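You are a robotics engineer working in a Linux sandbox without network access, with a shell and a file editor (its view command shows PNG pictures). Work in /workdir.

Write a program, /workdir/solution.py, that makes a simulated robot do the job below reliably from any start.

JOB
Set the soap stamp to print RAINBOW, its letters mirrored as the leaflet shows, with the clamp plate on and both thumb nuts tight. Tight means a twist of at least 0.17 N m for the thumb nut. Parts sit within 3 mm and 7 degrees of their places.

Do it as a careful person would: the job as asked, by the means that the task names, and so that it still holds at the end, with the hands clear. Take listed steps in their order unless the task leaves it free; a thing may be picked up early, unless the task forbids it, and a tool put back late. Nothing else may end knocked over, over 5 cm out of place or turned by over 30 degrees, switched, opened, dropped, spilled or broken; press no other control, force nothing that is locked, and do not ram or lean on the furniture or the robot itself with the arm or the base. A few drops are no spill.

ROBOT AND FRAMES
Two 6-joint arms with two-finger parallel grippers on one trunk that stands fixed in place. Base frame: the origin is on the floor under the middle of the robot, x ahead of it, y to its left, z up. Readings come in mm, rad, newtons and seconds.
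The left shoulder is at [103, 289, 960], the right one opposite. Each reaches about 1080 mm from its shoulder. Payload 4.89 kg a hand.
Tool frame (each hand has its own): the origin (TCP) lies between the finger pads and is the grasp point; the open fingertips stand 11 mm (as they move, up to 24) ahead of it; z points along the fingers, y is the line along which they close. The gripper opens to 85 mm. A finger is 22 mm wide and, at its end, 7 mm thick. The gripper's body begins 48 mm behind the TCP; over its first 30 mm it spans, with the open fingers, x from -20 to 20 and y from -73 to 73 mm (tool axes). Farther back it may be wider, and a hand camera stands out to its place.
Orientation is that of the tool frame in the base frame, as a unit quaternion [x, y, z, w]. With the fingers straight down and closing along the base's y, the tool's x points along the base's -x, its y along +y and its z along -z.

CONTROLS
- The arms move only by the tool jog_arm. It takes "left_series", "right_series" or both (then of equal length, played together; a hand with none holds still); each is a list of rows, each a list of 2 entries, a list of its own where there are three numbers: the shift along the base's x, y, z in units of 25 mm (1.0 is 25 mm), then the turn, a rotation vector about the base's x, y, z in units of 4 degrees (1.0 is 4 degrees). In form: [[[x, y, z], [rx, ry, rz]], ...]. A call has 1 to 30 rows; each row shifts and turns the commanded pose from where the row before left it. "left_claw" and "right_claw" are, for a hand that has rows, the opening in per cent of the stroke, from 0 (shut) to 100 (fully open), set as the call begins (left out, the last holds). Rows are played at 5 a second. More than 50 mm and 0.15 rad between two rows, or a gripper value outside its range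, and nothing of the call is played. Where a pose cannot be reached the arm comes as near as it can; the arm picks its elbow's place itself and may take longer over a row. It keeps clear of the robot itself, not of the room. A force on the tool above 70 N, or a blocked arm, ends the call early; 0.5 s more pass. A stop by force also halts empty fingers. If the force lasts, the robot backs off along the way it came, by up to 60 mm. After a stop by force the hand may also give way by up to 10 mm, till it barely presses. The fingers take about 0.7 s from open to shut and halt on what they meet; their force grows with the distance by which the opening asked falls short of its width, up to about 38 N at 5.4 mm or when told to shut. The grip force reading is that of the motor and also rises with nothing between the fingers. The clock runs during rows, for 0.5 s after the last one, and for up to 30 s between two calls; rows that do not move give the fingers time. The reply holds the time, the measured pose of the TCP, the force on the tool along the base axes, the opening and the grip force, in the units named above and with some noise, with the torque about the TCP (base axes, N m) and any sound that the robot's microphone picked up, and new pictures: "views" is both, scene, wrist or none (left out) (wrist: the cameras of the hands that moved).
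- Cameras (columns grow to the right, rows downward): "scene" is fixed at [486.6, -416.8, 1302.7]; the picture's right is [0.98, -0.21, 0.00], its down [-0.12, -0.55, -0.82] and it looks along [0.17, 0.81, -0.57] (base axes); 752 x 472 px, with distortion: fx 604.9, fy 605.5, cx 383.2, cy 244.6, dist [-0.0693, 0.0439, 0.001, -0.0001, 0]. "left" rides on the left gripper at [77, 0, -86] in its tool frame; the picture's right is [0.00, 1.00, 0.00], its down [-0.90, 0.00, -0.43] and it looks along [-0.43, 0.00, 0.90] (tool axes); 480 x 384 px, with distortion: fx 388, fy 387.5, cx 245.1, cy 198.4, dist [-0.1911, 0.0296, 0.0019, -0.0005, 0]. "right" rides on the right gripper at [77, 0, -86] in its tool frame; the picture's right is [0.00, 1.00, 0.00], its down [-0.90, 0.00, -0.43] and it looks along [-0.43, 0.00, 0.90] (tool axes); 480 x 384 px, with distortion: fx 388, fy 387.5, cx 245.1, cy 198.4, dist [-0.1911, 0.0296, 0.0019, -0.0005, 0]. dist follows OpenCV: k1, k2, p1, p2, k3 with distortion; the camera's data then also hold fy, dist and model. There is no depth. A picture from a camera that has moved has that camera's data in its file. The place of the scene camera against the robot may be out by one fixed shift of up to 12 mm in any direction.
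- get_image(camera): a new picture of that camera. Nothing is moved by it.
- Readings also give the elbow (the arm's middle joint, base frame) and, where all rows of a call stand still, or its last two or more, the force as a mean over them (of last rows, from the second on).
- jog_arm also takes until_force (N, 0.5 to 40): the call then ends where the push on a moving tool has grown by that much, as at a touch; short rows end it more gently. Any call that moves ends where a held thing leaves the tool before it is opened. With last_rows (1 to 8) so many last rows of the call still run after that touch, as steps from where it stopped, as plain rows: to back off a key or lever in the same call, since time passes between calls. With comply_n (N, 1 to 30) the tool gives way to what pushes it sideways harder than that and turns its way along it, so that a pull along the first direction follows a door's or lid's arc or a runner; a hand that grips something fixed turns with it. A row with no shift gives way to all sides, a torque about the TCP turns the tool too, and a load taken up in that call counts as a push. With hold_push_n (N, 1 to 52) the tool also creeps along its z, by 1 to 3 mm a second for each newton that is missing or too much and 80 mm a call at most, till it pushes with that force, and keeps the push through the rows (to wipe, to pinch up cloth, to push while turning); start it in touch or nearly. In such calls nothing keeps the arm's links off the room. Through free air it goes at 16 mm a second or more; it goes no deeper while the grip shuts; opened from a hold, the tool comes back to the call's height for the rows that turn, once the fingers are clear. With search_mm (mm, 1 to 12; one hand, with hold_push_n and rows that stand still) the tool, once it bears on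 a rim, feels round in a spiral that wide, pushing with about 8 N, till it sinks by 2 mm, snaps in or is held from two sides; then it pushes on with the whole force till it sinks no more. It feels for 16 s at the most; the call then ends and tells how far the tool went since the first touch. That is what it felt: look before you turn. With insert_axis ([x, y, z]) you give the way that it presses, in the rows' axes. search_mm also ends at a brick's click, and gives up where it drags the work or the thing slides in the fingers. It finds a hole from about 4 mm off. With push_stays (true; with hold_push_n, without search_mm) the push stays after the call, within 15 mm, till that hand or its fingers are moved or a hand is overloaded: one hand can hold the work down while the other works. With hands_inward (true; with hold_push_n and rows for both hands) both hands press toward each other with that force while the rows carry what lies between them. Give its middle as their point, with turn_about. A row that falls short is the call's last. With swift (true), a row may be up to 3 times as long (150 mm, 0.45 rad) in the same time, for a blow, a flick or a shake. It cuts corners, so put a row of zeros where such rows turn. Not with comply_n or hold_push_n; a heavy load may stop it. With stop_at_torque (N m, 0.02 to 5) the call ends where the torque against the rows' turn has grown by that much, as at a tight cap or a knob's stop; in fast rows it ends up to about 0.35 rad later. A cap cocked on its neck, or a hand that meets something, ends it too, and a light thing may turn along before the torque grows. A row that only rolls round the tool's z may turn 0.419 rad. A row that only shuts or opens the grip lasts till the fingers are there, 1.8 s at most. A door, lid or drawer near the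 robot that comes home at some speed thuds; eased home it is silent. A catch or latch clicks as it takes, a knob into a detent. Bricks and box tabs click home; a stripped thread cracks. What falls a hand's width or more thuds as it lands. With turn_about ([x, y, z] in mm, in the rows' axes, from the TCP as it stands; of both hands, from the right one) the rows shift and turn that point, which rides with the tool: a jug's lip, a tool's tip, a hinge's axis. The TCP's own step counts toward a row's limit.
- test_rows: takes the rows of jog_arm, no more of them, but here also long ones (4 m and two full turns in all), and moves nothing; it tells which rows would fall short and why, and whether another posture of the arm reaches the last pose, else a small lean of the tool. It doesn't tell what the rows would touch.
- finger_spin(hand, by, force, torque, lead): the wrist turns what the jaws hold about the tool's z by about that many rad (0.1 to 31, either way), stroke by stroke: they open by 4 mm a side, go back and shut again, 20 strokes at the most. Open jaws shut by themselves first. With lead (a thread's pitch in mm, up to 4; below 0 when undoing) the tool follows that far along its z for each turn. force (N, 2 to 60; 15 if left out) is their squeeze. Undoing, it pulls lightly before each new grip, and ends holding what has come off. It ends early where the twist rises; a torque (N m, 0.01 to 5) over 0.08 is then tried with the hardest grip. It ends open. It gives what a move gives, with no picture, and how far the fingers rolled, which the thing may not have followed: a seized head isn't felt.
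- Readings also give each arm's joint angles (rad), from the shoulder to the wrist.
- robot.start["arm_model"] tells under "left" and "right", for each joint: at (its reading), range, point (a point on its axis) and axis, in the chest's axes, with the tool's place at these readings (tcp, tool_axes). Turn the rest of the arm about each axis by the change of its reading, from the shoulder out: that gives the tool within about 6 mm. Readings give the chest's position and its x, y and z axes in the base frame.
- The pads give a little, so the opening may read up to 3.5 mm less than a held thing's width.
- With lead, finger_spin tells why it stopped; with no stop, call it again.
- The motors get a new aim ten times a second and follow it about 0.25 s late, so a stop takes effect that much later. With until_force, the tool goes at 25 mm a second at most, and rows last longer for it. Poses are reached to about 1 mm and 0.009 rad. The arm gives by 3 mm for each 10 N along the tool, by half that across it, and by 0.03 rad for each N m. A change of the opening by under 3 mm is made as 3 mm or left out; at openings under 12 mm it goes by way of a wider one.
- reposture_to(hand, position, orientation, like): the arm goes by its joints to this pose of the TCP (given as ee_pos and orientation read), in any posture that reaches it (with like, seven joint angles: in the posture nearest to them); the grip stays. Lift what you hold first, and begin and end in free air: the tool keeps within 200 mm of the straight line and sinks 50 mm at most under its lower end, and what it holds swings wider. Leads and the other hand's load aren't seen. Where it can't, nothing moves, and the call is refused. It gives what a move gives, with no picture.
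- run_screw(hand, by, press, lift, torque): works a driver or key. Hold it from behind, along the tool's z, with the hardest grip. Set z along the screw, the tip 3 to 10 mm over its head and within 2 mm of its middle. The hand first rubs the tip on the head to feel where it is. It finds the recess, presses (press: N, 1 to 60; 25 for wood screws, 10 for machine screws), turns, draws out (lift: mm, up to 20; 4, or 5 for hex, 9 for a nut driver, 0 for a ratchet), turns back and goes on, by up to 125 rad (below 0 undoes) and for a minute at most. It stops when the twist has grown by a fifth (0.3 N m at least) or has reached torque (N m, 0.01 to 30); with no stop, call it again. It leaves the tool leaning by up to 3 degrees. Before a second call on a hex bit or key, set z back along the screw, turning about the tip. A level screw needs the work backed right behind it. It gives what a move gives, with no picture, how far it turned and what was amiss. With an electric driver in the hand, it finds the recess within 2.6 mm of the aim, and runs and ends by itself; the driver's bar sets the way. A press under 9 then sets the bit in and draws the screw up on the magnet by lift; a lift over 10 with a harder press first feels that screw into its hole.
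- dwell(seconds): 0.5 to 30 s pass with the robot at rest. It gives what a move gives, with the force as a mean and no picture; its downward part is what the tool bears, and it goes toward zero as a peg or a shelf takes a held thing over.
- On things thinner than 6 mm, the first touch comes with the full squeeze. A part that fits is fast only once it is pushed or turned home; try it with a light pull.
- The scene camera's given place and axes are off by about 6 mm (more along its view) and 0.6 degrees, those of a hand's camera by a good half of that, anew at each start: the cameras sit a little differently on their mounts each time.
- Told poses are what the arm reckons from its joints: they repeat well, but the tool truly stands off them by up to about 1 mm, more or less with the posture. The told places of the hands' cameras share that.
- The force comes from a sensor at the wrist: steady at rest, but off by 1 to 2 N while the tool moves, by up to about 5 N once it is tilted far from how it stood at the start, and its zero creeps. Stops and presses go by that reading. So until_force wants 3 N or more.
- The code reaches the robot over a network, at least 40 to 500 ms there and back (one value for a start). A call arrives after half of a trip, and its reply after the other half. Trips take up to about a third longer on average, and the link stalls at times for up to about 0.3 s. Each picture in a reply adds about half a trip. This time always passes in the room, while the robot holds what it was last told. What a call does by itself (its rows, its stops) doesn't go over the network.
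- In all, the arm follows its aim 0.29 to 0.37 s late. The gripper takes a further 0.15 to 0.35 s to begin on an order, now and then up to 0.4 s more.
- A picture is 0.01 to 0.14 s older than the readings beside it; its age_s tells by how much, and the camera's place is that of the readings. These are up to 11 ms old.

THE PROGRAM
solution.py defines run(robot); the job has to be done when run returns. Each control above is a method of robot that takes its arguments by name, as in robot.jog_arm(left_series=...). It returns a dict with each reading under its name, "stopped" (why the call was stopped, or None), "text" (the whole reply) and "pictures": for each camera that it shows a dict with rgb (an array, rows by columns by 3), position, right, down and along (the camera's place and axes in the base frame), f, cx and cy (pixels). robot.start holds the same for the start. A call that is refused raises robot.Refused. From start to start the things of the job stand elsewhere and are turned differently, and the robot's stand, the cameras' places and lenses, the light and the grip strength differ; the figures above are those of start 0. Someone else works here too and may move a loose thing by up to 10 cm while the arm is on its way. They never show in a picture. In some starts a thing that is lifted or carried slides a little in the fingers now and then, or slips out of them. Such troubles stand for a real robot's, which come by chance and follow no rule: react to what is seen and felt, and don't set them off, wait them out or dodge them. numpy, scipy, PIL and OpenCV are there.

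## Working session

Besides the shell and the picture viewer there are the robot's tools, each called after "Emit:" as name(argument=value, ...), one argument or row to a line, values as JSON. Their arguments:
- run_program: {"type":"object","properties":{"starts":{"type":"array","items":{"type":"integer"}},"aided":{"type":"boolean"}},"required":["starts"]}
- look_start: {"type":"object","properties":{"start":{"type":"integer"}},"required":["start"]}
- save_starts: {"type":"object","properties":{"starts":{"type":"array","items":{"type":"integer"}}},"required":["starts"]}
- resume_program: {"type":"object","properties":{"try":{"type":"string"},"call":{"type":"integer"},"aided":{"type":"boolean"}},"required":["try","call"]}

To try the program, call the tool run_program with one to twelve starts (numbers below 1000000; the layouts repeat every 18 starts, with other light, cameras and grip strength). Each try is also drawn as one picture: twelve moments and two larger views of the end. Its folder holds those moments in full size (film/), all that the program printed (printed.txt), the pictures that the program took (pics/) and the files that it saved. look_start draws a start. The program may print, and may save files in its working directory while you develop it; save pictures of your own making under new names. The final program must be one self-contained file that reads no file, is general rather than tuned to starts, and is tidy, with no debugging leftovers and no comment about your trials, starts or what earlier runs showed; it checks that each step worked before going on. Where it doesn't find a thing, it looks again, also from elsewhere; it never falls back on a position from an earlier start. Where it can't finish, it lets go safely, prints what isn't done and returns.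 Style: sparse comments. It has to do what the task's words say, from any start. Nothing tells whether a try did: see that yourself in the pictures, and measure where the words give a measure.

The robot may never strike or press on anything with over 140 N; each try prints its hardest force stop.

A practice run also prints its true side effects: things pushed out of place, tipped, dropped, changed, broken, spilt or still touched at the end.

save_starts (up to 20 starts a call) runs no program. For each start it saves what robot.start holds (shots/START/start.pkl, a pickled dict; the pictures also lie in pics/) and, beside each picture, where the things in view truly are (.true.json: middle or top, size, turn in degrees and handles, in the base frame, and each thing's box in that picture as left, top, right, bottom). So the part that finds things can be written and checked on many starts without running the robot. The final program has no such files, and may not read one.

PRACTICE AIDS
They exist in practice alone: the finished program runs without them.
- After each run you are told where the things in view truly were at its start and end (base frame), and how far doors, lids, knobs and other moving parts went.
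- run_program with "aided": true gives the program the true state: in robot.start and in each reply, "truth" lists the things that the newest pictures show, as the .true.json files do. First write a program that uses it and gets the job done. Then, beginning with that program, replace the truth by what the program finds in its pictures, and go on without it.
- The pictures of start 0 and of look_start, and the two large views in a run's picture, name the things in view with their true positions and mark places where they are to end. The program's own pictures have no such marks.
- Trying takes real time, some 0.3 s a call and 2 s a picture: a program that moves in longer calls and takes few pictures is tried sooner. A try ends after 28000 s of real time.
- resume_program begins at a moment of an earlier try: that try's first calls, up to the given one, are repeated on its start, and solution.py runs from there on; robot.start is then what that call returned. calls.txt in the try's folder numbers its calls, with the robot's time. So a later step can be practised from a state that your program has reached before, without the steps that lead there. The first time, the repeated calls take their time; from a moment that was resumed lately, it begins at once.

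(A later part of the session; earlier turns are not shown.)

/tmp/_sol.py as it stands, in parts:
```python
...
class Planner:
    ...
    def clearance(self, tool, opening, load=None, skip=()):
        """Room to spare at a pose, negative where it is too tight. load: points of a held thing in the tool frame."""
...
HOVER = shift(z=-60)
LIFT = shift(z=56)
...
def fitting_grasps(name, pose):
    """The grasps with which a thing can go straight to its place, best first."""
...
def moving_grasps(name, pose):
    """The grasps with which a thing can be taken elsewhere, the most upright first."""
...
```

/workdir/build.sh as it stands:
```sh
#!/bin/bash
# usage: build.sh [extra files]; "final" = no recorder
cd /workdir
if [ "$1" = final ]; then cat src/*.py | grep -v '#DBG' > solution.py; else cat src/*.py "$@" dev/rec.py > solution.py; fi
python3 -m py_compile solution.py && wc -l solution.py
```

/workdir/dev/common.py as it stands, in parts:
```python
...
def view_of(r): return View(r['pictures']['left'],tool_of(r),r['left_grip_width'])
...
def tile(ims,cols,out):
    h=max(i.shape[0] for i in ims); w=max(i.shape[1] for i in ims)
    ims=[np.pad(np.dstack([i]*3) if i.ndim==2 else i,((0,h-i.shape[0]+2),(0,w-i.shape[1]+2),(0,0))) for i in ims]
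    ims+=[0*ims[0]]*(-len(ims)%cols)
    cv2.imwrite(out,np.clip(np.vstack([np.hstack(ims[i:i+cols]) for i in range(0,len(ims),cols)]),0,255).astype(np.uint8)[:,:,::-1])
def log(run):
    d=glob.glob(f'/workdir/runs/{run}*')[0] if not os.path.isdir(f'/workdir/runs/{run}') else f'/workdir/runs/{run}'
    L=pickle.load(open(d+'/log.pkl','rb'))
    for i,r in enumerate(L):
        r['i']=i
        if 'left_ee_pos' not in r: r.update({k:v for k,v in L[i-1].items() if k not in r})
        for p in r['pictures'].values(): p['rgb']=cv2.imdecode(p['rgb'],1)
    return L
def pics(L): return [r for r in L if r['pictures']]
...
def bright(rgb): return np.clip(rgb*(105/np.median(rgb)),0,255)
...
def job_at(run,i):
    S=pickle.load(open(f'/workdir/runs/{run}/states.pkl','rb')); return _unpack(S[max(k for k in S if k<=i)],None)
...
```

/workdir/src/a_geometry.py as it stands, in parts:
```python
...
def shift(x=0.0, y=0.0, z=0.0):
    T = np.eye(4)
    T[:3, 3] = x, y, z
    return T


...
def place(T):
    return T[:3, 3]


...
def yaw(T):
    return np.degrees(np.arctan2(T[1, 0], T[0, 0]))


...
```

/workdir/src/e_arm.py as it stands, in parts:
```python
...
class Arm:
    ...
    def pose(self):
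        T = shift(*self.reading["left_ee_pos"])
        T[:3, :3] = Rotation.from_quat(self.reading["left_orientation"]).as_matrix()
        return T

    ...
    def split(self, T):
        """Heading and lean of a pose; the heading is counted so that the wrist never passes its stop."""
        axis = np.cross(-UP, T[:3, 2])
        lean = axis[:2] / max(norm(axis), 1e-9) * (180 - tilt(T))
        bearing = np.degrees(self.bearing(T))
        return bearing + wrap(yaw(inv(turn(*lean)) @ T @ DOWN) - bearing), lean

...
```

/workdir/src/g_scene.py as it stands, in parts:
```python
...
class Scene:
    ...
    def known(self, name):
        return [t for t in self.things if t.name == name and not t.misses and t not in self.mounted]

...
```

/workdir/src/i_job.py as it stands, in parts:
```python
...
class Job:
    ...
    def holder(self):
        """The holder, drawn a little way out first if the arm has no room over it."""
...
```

```bash
cd /workdir && cat dev/common.py dev/rec.py resume.sh dev/show.py && ls runs | tail -15 && ls runs/016_start76 && for s in 76 87 88 40; do echo "== $s"; grep -n "TROUBLE\|CHECKPOINT\|take" runs/016_start$s/dbg.txt | cut -c1-200; done
```

```text
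import sys, glob, pickle, json, os, time
sys.path.insert(0,'/workdir/dev')
_src=''.join(open(f).read() for f in sorted(glob.glob('/workdir/src/*.py')))
open('/tmp/_sol.py','w').write(_src)
sys.path.insert(0,'/tmp')
from _sol import *
import _sol
np.set_printoptions(precision=2, suppress=True, linewidth=200)
def tool_of(r):
    T=shift(*r['left_ee_pos']); T[:3,:3]=Rotation.from_quat(r['left_orientation']).as_matrix(); return T
def view_of(r): return View(r['pictures']['left'],tool_of(r),r['left_grip_width'])
def start(s): return pickle.load(open(f'/workdir/shots/{s}/start.pkl','rb'))
def tile(ims,cols,out):
    h=max(i.shape[0] for i in ims); w=max(i.shape[1] for i in ims)
    ims=[np.pad(np.dstack([i]*3) if i.ndim==2 else i,((0,h-i.shape[0]+2),(0,w-i.shape[1]+2),(0,0))) for i in ims]
    ims+=[0*ims[0]]*(-len(ims)%cols)
    cv2.imwrite(out,np.clip(np.vstack([np.hstack(ims[i:i+cols]) for i in range(0,len(ims),cols)]),0,255).astype(np.uint8)[:,:,::-1])
def log(run):
    d=glob.glob(f'/workdir/runs/{run}*')[0] if not os.path.isdir(f'/workdir/runs/{run}') else f'/workdir/runs/{run}'
    L=pickle.load(open(d+'/log.pkl','rb'))
    for i,r in enumerate(L):
        r['i']=i
        if 'left_ee_pos' not in r: r.update({k:v for k,v in L[i-1].items() if k not in r})
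        for p in r['pictures'].values(): p['rgb']=cv2.imdecode(p['rgb'],1)
    return L
def pics(L): return [r for r in L if r['pictures']]
DATA=['010_start17']+[f'011_start{s}' for s in range(18,30)]
def bright(rgb): return np.clip(rgb*(105/np.median(rgb)),0,255)
def overlay(v,things,centre=None,size=80,zoom=4,others=()):
    im=bright(v.rgb).astype(np.float32)
    if centre is None: o=np.zeros(2); im=cv2.resize(im,None,fx=zoom,fy=zoom,interpolation=cv2.INTER_CUBIC)
    else:
        c=np.round(v.project(np.array(centre,float))); o=c-size//2
        im=cv2.resize(cv2.getRectSubPix(im,(size+1,size+1),(float(c[0]),float(c[1]))),None,fx=zoom,fy=zoom,interpolation=cv2.INTER_CUBIC)
    for t in things:
        P,g,off=match_edges(v,t,list(others) or things,2)
        for uv,f in zip((v.project(P)-o+.5)*zoom-.5,off):
            cv2.circle(im,tuple(int(round(x)) for x in uv),1,(0,255,0) if abs(f)<.8 else (255,0,0),-1)
    return im
_r=open('/workdir/dev/rec.py').read()
exec('def _unpack'+_r.split('def _unpack')[1].split('def checkpoint')[0])
def job_at(run,i):
    S=pickle.load(open(f'/workdir/runs/{run}/states.pkl','rb')); return _unpack(S[max(k for k in S if k<=i)],None)
unpack=_unpack


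class _Rec:
    def __init__(s, robot):
        s._r = robot; s.log = []; s.start = robot.start; s.Refused = robot.Refused; s._add('start', {}, robot.start)
    def _add(s, name, kw, r):
        d = {k: v for k, v in r.items() if k != 'pictures'}
        d['pictures'] = {c: {k: (cv2.imencode('.png', np.asarray(v))[1] if k == 'rgb' else v) for k, v in p.items()} for c, p in (r.get('pictures') or {}).items() if c == 'left'}
        d['call'] = (name, kw); d['mount'] = View.mount.copy(); d['note'] = list(_NOTES); _NOTES.clear(); s.log.append(d)
    def __getattr__(s, name):
        f = getattr(s._r, name)
        def g(**kw):
            r = f(**kw); s._add(name, kw, r); return r
        return g
_NOTES, _LINES, _STATES = [], [], {}
_BASE = 0
def dbg(*a):
    _LINES.append(f"[{len(_REC.log) - 1 + _BASE}] " + " ".join(str(round(x, 2) if isinstance(x, float) else x) for x in a).replace('np.float64', ''))
def _pack(job):
    sc = job.scene
    everything = sc.things + [t for t in (sc.holder, sc.plate, job.held) if t is not None and t not in sc.things]
    ix = lambda t: None if t is None else everything.index(t)
    return dict(things=[{k: (v if k != 'seen_in' else None) for k, v in t.__dict__.items() if k != 'dbg'} for t in everything], n=len(sc.things),
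                mounted=[ix(t) for t in sc.mounted], holder=ix(sc.holder), plate=ix(sc.plate), held=ix(job.held), grip=job.grip,
                grasp=job.grasp and job.grasp.__dict__, room=dict(sc.room.__dict__), sightings=list(sc.sightings), mount=View.mount.copy(),
                arm={k: v for k, v in job.arm.__dict__.items() if k not in ('robot', 'reading')},
                job={k: v for k, v in job.__dict__.items() if k not in ('robot', 'arm', 'scene', 'room', 'planner', 'held', 'grip', 'grasp')})
def _unpack(d, robot):
    def make(c, f):
        o = c.__new__(c); o.__dict__.update(f); return o
    T = [make(Thing, f) for f in d['things']]; at = lambda i: None if i is None else T[i]
    for _ in range(2000): next(NUMBERS)
    room = make(Room, d['room']); View.mount = d['mount']
    sc = make(Scene, dict(room=room, things=T[:d['n']], mounted=[T[i] for i in d['mounted']], holder=at(d['holder']), plate=at(d['plate']), sightings=d['sightings']))
    arm = make(Arm, dict(d['arm'], robot=robot, reading=robot.start if robot else None))
    return make(Job, dict(d['job'], robot=robot, arm=arm, scene=sc, room=room, planner=Planner(arm, room, sc.things), held=at(d['held']), grip=d['grip'], grasp=d['grasp'] and make(Grasp, d['grasp'])))
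def checkpoint(job):
    import copy
    _STATES[len(_REC.log) - 1 + _BASE] = copy.deepcopy(_pack(job)); dbg('CHECKPOINT', len(job.scene.mounted), 't', job.arm.reading.get('time_s'))
_run = run
def run(robot):
    import pickle
    np.set_printoptions(precision=2, suppress=True, linewidth=200)
    global _REC, _BASE
    _REC = r = _Rec(robot)
    try:
        if '_RESUME' in globals():
            _BASE = _RESUME[1]
            job = _unpack(pickle.load(open(f'/workdir/runs/{_RESUME[0]}/states.pkl', 'rb'))[_BASE], r)
            if '_experiment' in globals(): _experiment(job)
            else: job.assemble()
        else: _run(r)
    finally:
        pickle.dump(r.log, open('log.pkl', 'wb')); pickle.dump(_STATES, open('states.pkl', 'wb')); open('dbg.txt', 'w').write("\n".join(_LINES) + "\n")
#!/bin/bash
# usage: resume.sh RUN CALL [extra files]
echo "_RESUME=('$1',$2)" > /tmp/_resume.py; shift; shift; ./build.sh /tmp/_resume.py "$@"
from common import *
run=sys.argv[1]; a=int(sys.argv[2]); b=int(sys.argv[3]) if len(sys.argv)>3 else 10**6
L=log(run)
for r in L[a:b]:
    n,kw=r["call"]
    if "left_ee_pos" not in r: print(r["i"],n); continue
    T=tool_of(r)
    rows=kw.get('left_series'); s=''
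    if rows: s=f"n={len(rows)} d={(np.array(rows)[:,0].sum(0)*25).round(1)} r={(np.array(rows)[:,1].sum(0)*4).round(1)}"
    o={k:(round(v,1) if isinstance(v,float) else v) for k,v in kw.items() if k not in('left_series','right_series','views')}
    print(r['i'],round(r['time_s'],1),n[:6],s,o,'|',place(T).round(1),round(yaw(T@DOWN),1),'w',r['left_grip_width'],'F',r.get('left_mean force',r['left_contact_force']),'pic' if r['pictures'] else '',(r.get('stopped') or '')[:70], r.get('sound') or '')
015_start64
015_start65
015_start71
016_start40
016_start72
016_start73
016_start74
016_start76
016_start80
016_start82
016_start84
016_start85
016_start86
016_start87
016_start88
calls.txt
dbg.txt
film
film.png
log.pkl
pics
printed.txt
solution.py
states.pkl
== 76
5:[7] CHECKPOINT 0 t 19.3
6:[8] take W [829.16 283.43 740.01] 143 heading, lean ((-37.05210273975669), array([-0., -0.])) t 27.6
8:[13] TROUBLE a move was stopped: stopped in row 10 (left hand): the held thing left the tool; the commanded pose is now the measured one [773.8 234.7 834.9] 0.0
9:[13] CHECKPOINT 0 t 38.2
10:[15] TROUBLE the letter W cannot be reached [750.4 236.3 936.2] 85.2
11:[15] CHECKPOINT 0 t 41.6
12:[16] TROUBLE the letter W cannot be reached [750.4 236.2 938.9] 85.2
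13:[16] CHECKPOINT 0 t 43.2
14:[17] TROUBLE the letter W cannot be reached [750.4 236.  942.2] 85.2
15:[17] CHECKPOINT 0 t 44.5
16:[18] TROUBLE the letter W cannot be reached [750.  235.9 945.1] 85.2
17:[18] CHECKPOINT 0 t 45.9
18:[19] TROUBLE the letter W cannot be reached [750.3 236.  948.3] 85.2
== 87
5:[7] CHECKPOINT 0 t 18.0
6:[8] take W [716.65 304.86 739.97] -81 heading, lean ((99.42834752508449), array([-0.,  0.])) t 25.9
18:[24] CHECKPOINT 1 t 53.7
20:[25] take O [607.34 364.96 739.96] -62 heading, lean ((118.17111981178334), array([-0., -0.])) t 56.2
22:[31] TROUBLE a move was stopped: stopped in row 4 (left hand): the held thing left the tool; the commanded pose is now the measured one [607.3 258.5 833.6] 0.0
23:[31] CHECKPOINT 1 t 65.9
24:[33] TROUBLE the letter O is not where it was [604.6 368.5 837.6] 29.9
25:[33] CHECKPOINT 1 t 69.0
== 88
5:[7] CHECKPOINT 0 t 19.0
6:[8] take W [559.62 311.2  740.  ] -4 heading, lean ((-4.477161672378648), array([ 0., -0.])) t 26.5
18:[25] CHECKPOINT 1 t 60.2
19:[26] take O [552.47 220.81 740.04] 158 heading, lean ((-21.79096184304583), array([-0., -0.])) t 63.6
31:[42] CHECKPOINT 2 t 96.2
32:[43] take B [805.05 228.17 740.04] 145 heading, lean ((144.90345106937392), array([0., 0.])) t 99.2
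43:[59] CHECKPOINT 3 t 134.4
44:[60] take N [807.54 139.98 740.02] -132 heading, lean ((-132.42563656713887), array([-0., -0.])) t 137.0
56:[77] CHECKPOINT 4 t 170.2
57:[78] take I [762.58 354.93 740.06] 64 heading, lean ((-115.56559492634716), array([-0.,  0.])) t 173.2
69:[92] CHECKPOINT 5 t 205.0
70:[93] take A [529.83 424.55 740.12] 17 heading, lean ((107.46641713035395), array([17.17,  5.4 ])) t 208.0
74:[104] take A [613.64 364.64 740.12] 14 heading, lean ((14.4598048238121), array([ 0., -0.])) t 231.3
86:[119] CHECKPOINT 6 t 261.8
87:[120] take R [542.05  41.89 739.91] -155 heading, lean ((-154.84351313630145), array([-0., -0.])) t 265.0
96:[130] CHECKPOINT 7 t 286.9
98:[131] take plate [718.42 119.59 753.88] -86 heading, lean ((-85.92916255692747), array([-0.,  0.])) t 288.9
100:[135] TROUBLE a move was stopped: stopped in row 5 (left hand): the held thing left the tool; the commanded pose is now the measured one [718.6 118.3 834.2] 29.1
101:[135] CHECKPOINT 7 t 297.3
104:[138] take plate [709.62 118.53 753.88] -87 heading, lean ((-86.5535676999824), array([-0.,  0.])) t 306.7
106:[143] TROUBLE a move was stopped: stopped in row 4 (left hand): the held thing left the tool; the commanded pose is now the measured one [678.3 148.8 829.4] 0.0
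107:[143] CHECKPOINT 7 t 316.7
110:[146] TROUBLE the plate cannot be reached [669.5 173.4 935. ] 85.2
111:[146] CHECKPOINT 7 t 326.0
112:[147] TROUBLE the plate cannot be reached [669.6 173.6 937.9] 85.2
113:[147] CHECKPOINT 7 t 328.3
114:[148] TROUBLE the plate cannot be reached [669.3 173.5 941. ] 85.2
115:[148] CHECKPOINT 7 t 329.7
116:[149] TROUBLE the plate cannot be reached [669.4 173.4 944.3] 85.2
== 40
5:[7] CHECKPOINT 0 t 18.8
6:[8] take W [829.55 283.7  740.11] 143 heading, lean ((-36.581975187399095), array([ 0., -0.])) t 26.8
7:[10] TROUBLE the letter W left the fingers [827.5 284.5 778. ] 0.0
8:[10] CHECKPOINT 0 t 32.0
9:[13] take W [877.57 261.28 740.11] 145 heading, lean ((-34.71560502990754), array([ 0., -0.])) t 38.4
22:[29] CHECKPOINT 1 t 70.2
23:[30] take O [621.64 288.75 740.11] -6 heading, lean ((-6.380853730801478), array([ 0., -0.])) t 74.6
35:[45] CHECKPOINT 2 t 103.9
36:[46] take B [708.6   -3.45 740.13] 34 heading, lean ((-146.41796450816003), array([-0.,  0.])) t 107.1
48:[63] CHECKPOINT 3 t 143.9
49:[64] take N [854.06 207.04 740.06] 158 heading, lean ((157.78979786705813), array([0., 0.])) t 147.1
61:[82] CHECKPOINT 4 t 184.3
62:[83] take I [743.16 361.62 740.08] -171 heading, lean ((8.987172579457575), array([ 0., -0.])) t 188.3
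74:[99] CHECKPOINT 5 t 219.4
75:[100] take A [837.39 381.32 740.12] 15 heading, lean ((15.407071321756643), array([ 2.39, -8.68])) t 223.2
79:[111] take A [831.61 344.87 740.12] 15 heading, lean ((14.742419333469925), array([ 0., -0.])) t 243.4
90:[124] CHECKPOINT 6 t 269.9
91:[125] take R [661.04 299.12 740.12] -109 heading, lean ((-109.3487378819825), array([-0., -0.])) t 272.5
100:[137] CHECKPOINT 7 t 295.9
102:[138] take plate [831.39  55.78 754.1 ] -95 heading, lean ((-95.14914038021773), array([ 0., -0.])) t 297.9
104:[143] TROUBLE a move was stopped: stopped in row 6 (left hand): the held thing left the tool; the commanded pose is now the measured one [777.  152.9 830. ] 26.9
105:[143] CHECKPOINT 7 t 307.4
107:[145] TROUBLE the plate cannot be reached [751.6 152.7 935.4] 84.8
108:[145] CHECKPOINT 7 t 312.1
109:[146] TROUBLE the plate cannot be reached [751.7 152.7 938.4] 84.8
110:[146] CHECKPOINT 7 t 314.1
111:[147] TROUBLE the plate cannot be reached [751.6 152.6 941.4] 84.8
112:[147] CHECKPOINT 7 t 315.5
113:[148] TROUBLE the plate cannot be reached [751.8 152.6 944.7] 84.8
114:[148] CHECKPOINT 7 t 316.9
115:[149] TROUBLE the plate cannot be reached [751.8 152.9 947.7] 84.8
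```

```bash
cd /workdir && cat > dev/p1.py <<'E'
from common import *
ims=[]
for run,idx in (('016_start76',None),('016_start87',None),('016_start88',None),('016_start40',None)):
    L=log(run); P=pics(L)
    print(run,[r['i'] for r in P][-12:])
E
cd dev && python3 p1.py; cd ..; for s in 76 87; do python3 dev/show.py 016_start$s 7 45 | cut -c1-230; done | head -70; cat runs/016_start76/printed.txt | tail -20
```

```text
016_start76 [0, 2, 3, 4, 5, 6, 7, 8, 11, 13, 15]
016_start87 [43, 44, 45, 46, 47, 48, 49, 50, 51, 52, 53, 54]
016_start88 [123, 125, 127, 130, 131, 134, 137, 138, 141, 143, 145, 146]
016_start40 [116, 118, 124, 125, 128, 130, 132, 137, 138, 141, 143, 145]
7 19.3 jog_ar n=8 d=[-22.8 121.6 -10.9] r=[  5.7 -11.2  39.9] {'left_claw': 100.0} | [796.7 374.3 935. ] 40.4 w 85.2 F [-1.12, -0.13, -0.52] pic  
8 27.6 jog_ar n=13 d=[ 31.  -88.9 -97.1] r=[ -3.1  14.  -75.3] {'left_claw': 35.3} | [827.8 284.4 838.2] -35.5 w 29.6 F [-0.32, 0.32, 0.04] pic  
9 31.7 jog_ar n=15 d=[ -0.2   0.2 -60.3] r=[-0.   0.3 -1.5] {'until_force': 7} | [827.7 285.1 778.5] -37.1 w 29.6 F [-0.07, 0.48, 0.15]   
10 33.4 jog_ar n=1 d=[0. 0. 0.] r=[0. 0. 0.] {'left_claw': 0.0} | [827.7 285.2 778.6] -37.1 w 18.4 F [-0.05, 0.51, 0.28]   
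11 33.4 get_im  {'camera': 'left'} | [827.7 285.2 778.6] -37.1 w 18.4 F [-0.05, 0.51, 0.28] pic  
12 35.5 jog_ar n=5 d=[ 0.  0. 56.] r=[ 0.  0. -0.] {} | [827.4 284.9 834.1] -37.1 w 18.0 F [0.1, 0.0, -0.7]   
13 38.2 jog_ar n=21 d=[-110.6 -102.8    2.5] r=[ -0.1  -0.1 136. ] {} | [773.8 234.7 834.9] 29.4 w 0.0 F [-0.1, 0.2, -0.4] pic stopped in row 10 (left hand): the held thing left the tool; the comma 
14 39.6 jog_ar n=2 d=[0. 0. 3.] r=[ 0. -0. -0.] {} | [773.8 234.5 838.1] 29.3 w 0.0 F [-0.5, 0.2, -0.6]   
15 41.6 jog_ar n=6 d=[-23.2   1.6  97.8] r=[ -0.1   0.1 -29.3] {'left_claw': 100.0} | [750.4 236.3 936.2] 0.2 w 85.2 F [-0.46, 0.03, 0.08] pic  
16 43.2 jog_ar n=2 d=[0. 0. 3.] r=[-0.  0.  0.] {} | [750.4 236.2 938.9] 0.2 w 85.2 F [-0.2, 0.2, 0.1]   
17 44.5 jog_ar n=2 d=[0. 0. 3.] r=[-0.  0.  0.] {} | [750.4 236.  942.2] 0.2 w 85.2 F [-0.5, 0.2, -0.9]   
18 45.9 jog_ar n=2 d=[0. 0. 3.] r=[-0.  0. -0.] {} | [750.  235.9 945.1] 0.2 w 85.2 F [0.0, 0.6, -0.4]   
19 47.2 jog_ar n=2 d=[0. 0. 3.] r=[-0.  0.  0.] {} | [750.3 236.  948.3] 0.2 w 85.2 F [-0.3, 0.3, -1.1]   
7 18.0 jog_ar n=8 d=[-23.1 121.6 -10.4] r=[  5.8 -11.   39.6] {'left_claw': 100.0} | [695.  362.1 934.8] 40.0 w 85.3 F [-0.09, 0.94, -0.54] pic  
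8 25.9 jog_ar n=11 d=[ 21.8 -58.9 -97. ] r=[-12.5   4.   58.5] {'left_claw': 35.3} | [717.2 303.  837.7] 98.8 w 29.9 F [-0.02, 0.6, -0.14] pic  
9 29.7 jog_ar n=15 d=[ -0.2  -0.1 -59.9] r=[ 0.  -0.2  0.7] {'until_force': 7} | [716.9 302.9 777.9] 99.3 w 29.9 F [-0.51, 0.31, 0.21]   
10 31.2 jog_ar n=1 d=[0. 0. 0.] r=[0. 0. 0.] {'left_claw': 0.0} | [716.8 302.9 778. ] 99.8 w 18.0 F [-0.65, 0.39, 0.06]   
11 32.5 jog_ar n=3 d=[0. 0. 0.] r=[0. 0. 0.] {} | [716.8 302.9 778. ] 99.8 w 18.0 F [-0.62, 0.41, 0.07]   
12 32.5 get_im  {'camera': 'left'} | [716.8 302.9 778. ] 99.8 w 18.0 F [-0.62, 0.41, 0.07] pic  
13 34.3 jog_ar n=5 d=[ 0.  0. 56.] r=[-0.  0. -0.] {} | [716.8 303.  833.7] 99.8 w 18.0 F [0.1, 0.2, -0.5]   
14 36.4 jog_ar n=7 d=[-113.6 -138.9    2.3] r=[ 0.  -0.2 -6.3] {} | [602.8 164.4 836.2] 93.3 w 18.0 F [-0.61, 0.58, -0.26] pic  
15 40.2 jog_ar n=14 d=[  0.9  -0.4 -34.4] r=[0.1 0.1 0.3] {'until_force': 5} | [604.  164.9 801.1] 93.3 w 18.0 F [0.3, 0.39, -0.07]   
16 40.2 get_im  {'camera': 'left'} | [604.  164.9 801.1] 93.3 w 18.0 F [0.3, 0.39, -0.07] pic  
17 42.0 jog_ar n=4 d=[-1. -1.  0.] r=[ 0.  -0.5  0.5] {} | [603.1 163.4 801.5] 93.9 w 18.0 F [0.1, 0.8, -0.1]   
18 44.9 jog_ar n=13 d=[  0.   0. -15.] r=[0. 0. 0.] {'until_force': 4.0} | [603.6 163.2 789.8] 93.9 w 18.0 F [-0.2, -0.1, 0.0]  stopped in row 12 (left hand): the force on the tool changed by as muc 
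19 46.4 jog_ar n=4 d=[-0.1  1.   1. ] r=[0. 0. 0.] {} | [603.4 164.4 790.7] 93.9 w 18.0 F [-0.21, 0.18, -0.35]   
20 47.9 jog_ar n=4 d=[-0.1  1.   0. ] r=[0. 0. 0.] {} | [602.9 165.4 790.7] 93.9 w 18.0 F [-0.32, 0.3, -0.3]   
21 49.4 jog_ar n=4 d=[-0.1  1.   0. ] r=[0. 0. 0.] {} | [602.9 166.2 790.7] 93.9 w 18.0 F [-0.13, 0.17, -0.59]   
22 50.9 jog_ar n=4 d=[-0.1  1.   0. ] r=[0. 0. 0.] {} | [603.7 167.  790.5] 93.8 w 18.0 F [-0.75, -1.45, -0.54]   
23 52.2 jog_ar n=1 d=[0. 0. 0.] r=[0. 0. 0.] {'left_claw': 32.9} | [603.8 167.  790.6] 93.8 w 27.9 F [-0.53, -0.41, -0.41]   
24 53.7 jog_ar n=4 d=[ 0.  0. 56.] r=[-0.  0. -0.] {} | [603.  167.2 846.6] 93.8 w 27.9 F [0.06, 0.0, -0.52] pic  
25 56.2 jog_ar n=8 d=[  6.  194.2  -8.8] r=[-0.4  0.5 24.9] {'left_claw': 35.3} | [609.2 362.1 838. ] 118.6 w 30.9 F [-0.23, 0.44, -0.36] pic  
26 60.3 jog_ar n=16 d=[  0.1  -0.7 -60.2] r=[-0.1  0.1 -0.4] {'until_force': 7} | [609.2 360.9 776.9] 118.6 w 30.9 F [-0.04, 0.33, 0.01]   
27 61.6 jog_ar n=1 d=[0. 0. 0.] r=[0. 0. 0.] {'left_claw': 0.0} | [609.2 360.9 777. ] 118.6 w 18.0 F [-0.02, 0.41, 0.12]   
28 62.9 jog_ar n=3 d=[0. 0. 0.] r=[0. 0. 0.] {} | [609.2 360.9 777. ] 118.6 w 18.0 F [-0.01, 0.41, 0.1]   
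29 62.9 get_im  {'camera': 'left'} | [609.2 360.9 777. ] 118.6 w 18.0 F [-0.01, 0.41, 0.1] pic  
30 64.7 jog_ar n=5 d=[ 0.  0. 56.] r=[-0.  0.  0.] {} | [609.2 360.9 833.5] 118.5 w 18.0 F [-0.1, 0.7, -0.9]   
31 65.9 jog_ar n=9 d=[  -4.4 -218.7    1.5] r=[ -0.1  -0.3 -24.6] {} | [607.3 258.5 833.6] 106.8 w 0.0 F [-0.2, 0.6, -0.5] pic stopped in row 4 (left hand): the held thing left the tool; the comman 
32 67.1 jog_ar n=2 d=[0. 0. 3.] r=[-0. -0. -0.] {} | [607.9 258.5 836.6] 106.8 w 0.0 F [-0.1, 0.2, -0.1]   
33 69.0 jog_ar n=6 d=[ -2.5 110.    1.2] r=[ 0.  -0.2 11.3] {'left_claw': 35.3} | [604.6 368.5 837.6] 118.0 w 29.9 F [-0.18, 0.58, -0.03] pic  
34 70.2 jog_ar n=2 d=[0. 0. 3.] r=[-0. -0. -0.] {} | [604.7 368.2 840.5] 118.0 w 29.9 F [-0.2, 0.4, -0.1]   
35 74.5 jog_ar n=18 d=[ -24.5 -105.4   95.4] r=[  -0.3   -0.1 -118. ] {'left_claw': 100.0} | [580.9 262.4 936.9] 0.3 w 85.3 F [-0.27, 0.46, -0.44] pic  
36 77.9 jog_ar n=12 d=[16.2 24.5 -1. ] r=[  0.1  -0.4 -70.3] {'left_claw': 100.0} | [596.7 286.9 935.7] -70.2 w 85.3 F [-0.49, 0.27, -0.02] pic  
37 82.2 jog_ar n=17 d=[-74.7  84.2  -9.4] r=[  0.1 -16.  109.4] {'left_claw': 100.0} | [521.9 371.1 926.7] 40.0 w 85.3 F [0.12, 0.31, -0.67] pic  
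38 84.6 jog_ar n=8 d=[  22.5 -125.1    9.2] r=[ -5.1  11.3 -39.8] {'left_claw': 100.0} | [544.2 245.4 935.6] -0.0 w 85.3 F [-0.01, 0.35, -0.31] pic  
39 87.2 jog_ar n=8 d=[   6.2 -152.9    0.3] r=[  0.1  -0.2 -40. ] {'left_claw': 100.0} | [549.6  91.7 935.9] -39.9 w 85.3 F [0.03, 0.41, -0.45] pic  
40 89.7 jog_ar n=8 d=[180.8   0.8  -0. ] r=[-0.  -0.  -0.1] {'left_claw': 100.0} | [730.4  93.2 935.5] -39.9 w 85.3 F [0.05, 0.54, 0.08] pic  
41 92.3 jog_ar n=8 d=[ -6.  152.8   0.4] r=[-0.  -0.  39.9] {'left_claw': 100.0} | [724.5 246.7 936.5] -0.3 w 85.3 F [-0.1, 0.43, -0.27] pic  
42 94.7 jog_ar n=8 d=[-22.5 124.4 -10.2] r=[  5.3 -11.4  40. ] {'left_claw': 100.0} | [702.1 370.5 926.8] 40.0 w 85.3 F [0.05, 0.73, -0.54] pic  
43 97.4 jog_ar n=9 d=[-160.6   -8.6    1. ] r=[-7.3 -7.3 48.8] {'left_claw': 100.0} | [541.5 361.9 926.8] 90.4 w 85.3 F [-0.18, 0.8, -0.72] pic  
44 99.8 jog_ar n=8 d=[  12.  -135.5    9.1] r=[ -5.6  11.3 -39.5] {'left_claw': 100.0} | [553.6 226.  936.1] 50.1 w 85.3 F [-0.29, 0.2, -0.46] pic  
a move was stopped: stopped in row 10 (left hand): the held thing left the tool; the commanded pose is now the measured one; trying again
the letter W cannot be reached; trying again
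the letter W cannot be reached; trying again
the letter W cannot be reached; trying again
the letter W cannot be reached; trying again
the letter W cannot be reached; trying again
not finished: the letter W cannot be reached
```

```bash
cd /workdir/dev && cat > p2.py <<'E'
from common import *
job=job_at('016_start76',16); L=log('016_start76')
job.arm.reading=L[16]
for t in job.scene.things: print(t.name,place(t.pose),round(yaw(t.pose)),t.misses,round(t.seen_from))
print(job.room.__dict__)
W=job.scene.known('W')[0]
goal=job.scene.holder.pose@shift(-41,0,12)
for g in fitting_grasps('W',W.pose):
    tool=W.pose@g.tool
    print(job.arm.split(tool),[round(job.planner.clearance(T,g.opening,skip=[W]),1) for T in (tool, tool @ HOVER, LIFT @ tool, tool @ shift(z=-15), tool @ shift(z=-30))])
for g in moving_grasps('W',W.pose)[:12]:
    tool=W.pose@g.tool
    print(job.arm.split(tool),[round(job.planner.clearance(T,g.opening,skip=[W]),1) for T in (tool, tool @ HOVER, LIFT @ tool, tool @ shift(z=-15), tool @ shift(z=-30))])
tile([bright(view_of(L[i]).rgb) for i in (13,15)]+[bright(view_of(log('016_start87')[i]).rgb) for i in (31,33,35,36)],3,'/workdir/view/a.png')
E
python3 p2.py
```

```text
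P [643.12 346.85 740.01] -86 0 288
R [661.16 299.61 740.01] -109 0 281
I [742.53 362.56 740.01] 8 0 289
nut [628.94 431.12 740.01] 0 0 294
O [621.51 289.52 740.01] 173 0 268
E [637.08 157.87 740.01] -87 0 263
N [854.32 207.53 740.01] -21 0 310
nut [632.75 225.57 740.01] 0 0 294
B [709.21  -3.32 740.01] 33 0 305
A [837.63 382.21 740.01] 14 0 266Traceback (most recent call last):
  File "/workdir/dev/p2.py", line 4, in <module>
    for t in job.scene.things: print(t.name,place(t.pose),round(yaw(t.pose)),t.misses,round(t.seen_from))
                                                                                      ~~~~~^^^^^^^^^^^^^
OverflowError: cannot convert float infinity to integer
```

```bash
cd /workdir/dev && sed -i 's/round(t.seen_from))/t.seen_from)/' p2.py && python3 p2.py | tail -26
```

```text
O [621.51 289.52 740.01] 173 0 268.20626492684363
E [637.08 157.87 740.01] -87 0 262.866307580195
N [854.32 207.53 740.01] -21 0 309.7051599082257
nut [632.75 225.57 740.01] 0 0 294.1207930600363
B [709.21  -3.32 740.01] 33 0 304.5022697658166
A [837.63 382.21 740.01] 14 0 265.5133755976987
holder [722.7  144.11 740.01] -81 0 inf
plate [831.05  55.39 754.01] -95 0 inf
rest [831.05  55.39 740.01] -95 0 inf
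W [776.19 236.11 740.01] -151 1 170.48370904971222
W [789.57 247.45 740.01] -169 0 275.9999384713961
{'top': np.float64(740.0121198635359), 'tone': -0.10892845690250397, 'right': np.float64(-63.0), 'left': np.float64(549.0), 'front': np.float64(582.0), 'slant': np.float64(0.27000000000000063), 'back': np.float64(942.0)}
(np.float64(-169.0870886791507), array([ 0., -0.])) [np.float64(-4.2), np.float64(3.0), np.float64(3.0), np.float64(-4.2), np.float64(3.0)]
(np.float64(10.912911320849297), array([ 0., -0.])) [np.float64(-4.2), np.float64(55.0), np.float64(55.0), np.float64(-4.2), np.float64(6.7)]
(np.float64(-169.0870886791507), array([ 0., -0.])) [np.float64(-3.5), np.float64(2.9), np.float64(2.9), np.float64(-3.5), np.float64(2.9)]
(np.float64(-79.0870886791507), array([ 0., -0.])) [np.float64(-9.1), np.float64(55.0), np.float64(55.0), np.float64(-6.1), np.float64(6.9)]
(np.float64(10.912911320849295), array([ 0., -0.])) [np.float64(-3.5), np.float64(55.0), np.float64(55.0), np.float64(-3.5), np.float64(6.7)]
(np.float64(100.91291132084928), array([ 0., -0.])) [np.float64(-9.1), np.float64(55.0), np.float64(55.0), np.float64(-6.1), np.float64(6.9)]
(np.float64(-169.08708864119424), array([-1.7 ,  8.84])) [np.float64(-4.3), np.float64(1.9), np.float64(2.1), np.float64(-3.6), np.float64(2.0)]
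(np.float64(-169.08708871710715), array([ 1.7 , -8.84])) [np.float64(-3.1), np.float64(3.7), np.float64(3.5), np.float64(-3.4), np.float64(3.6)]
(np.float64(-79.08708873327356), array([-8.84, -1.7 ])) [np.float64(-6.7), np.float64(53.8), np.float64(53.8), np.float64(-4.9), np.float64(7.0)]
(np.float64(-79.08708862502783), array([8.84, 1.7 ])) [np.float64(-10.2), np.float64(53.9), np.float64(53.9), np.float64(-7.7), np.float64(4.3)]
(np.float64(10.912911282892848), array([ 1.7 , -8.84])) [np.float64(-3.1), np.float64(54.9), np.float64(54.9), np.float64(-3.4), np.float64(5.0)]
(np.float64(10.912911358805765), array([-1.7 ,  8.84])) [np.float64(-4.3), np.float64(54.9), np.float64(54.9), np.float64(-3.6), np.float64(7.7)]
(np.float64(100.91291137497218), array([8.84, 1.7 ])) [np.float64(-10.2), np.float64(53.9), np.float64(53.9), np.float64(-7.7), np.float64(4.3)]
(np.float64(100.91291126672641), array([-8.84, -1.7 ])) [np.float64(-6.7), np.float64(53.8), np.float64(53.8), np.float64(-4.9), np.float64(7.0)]
```

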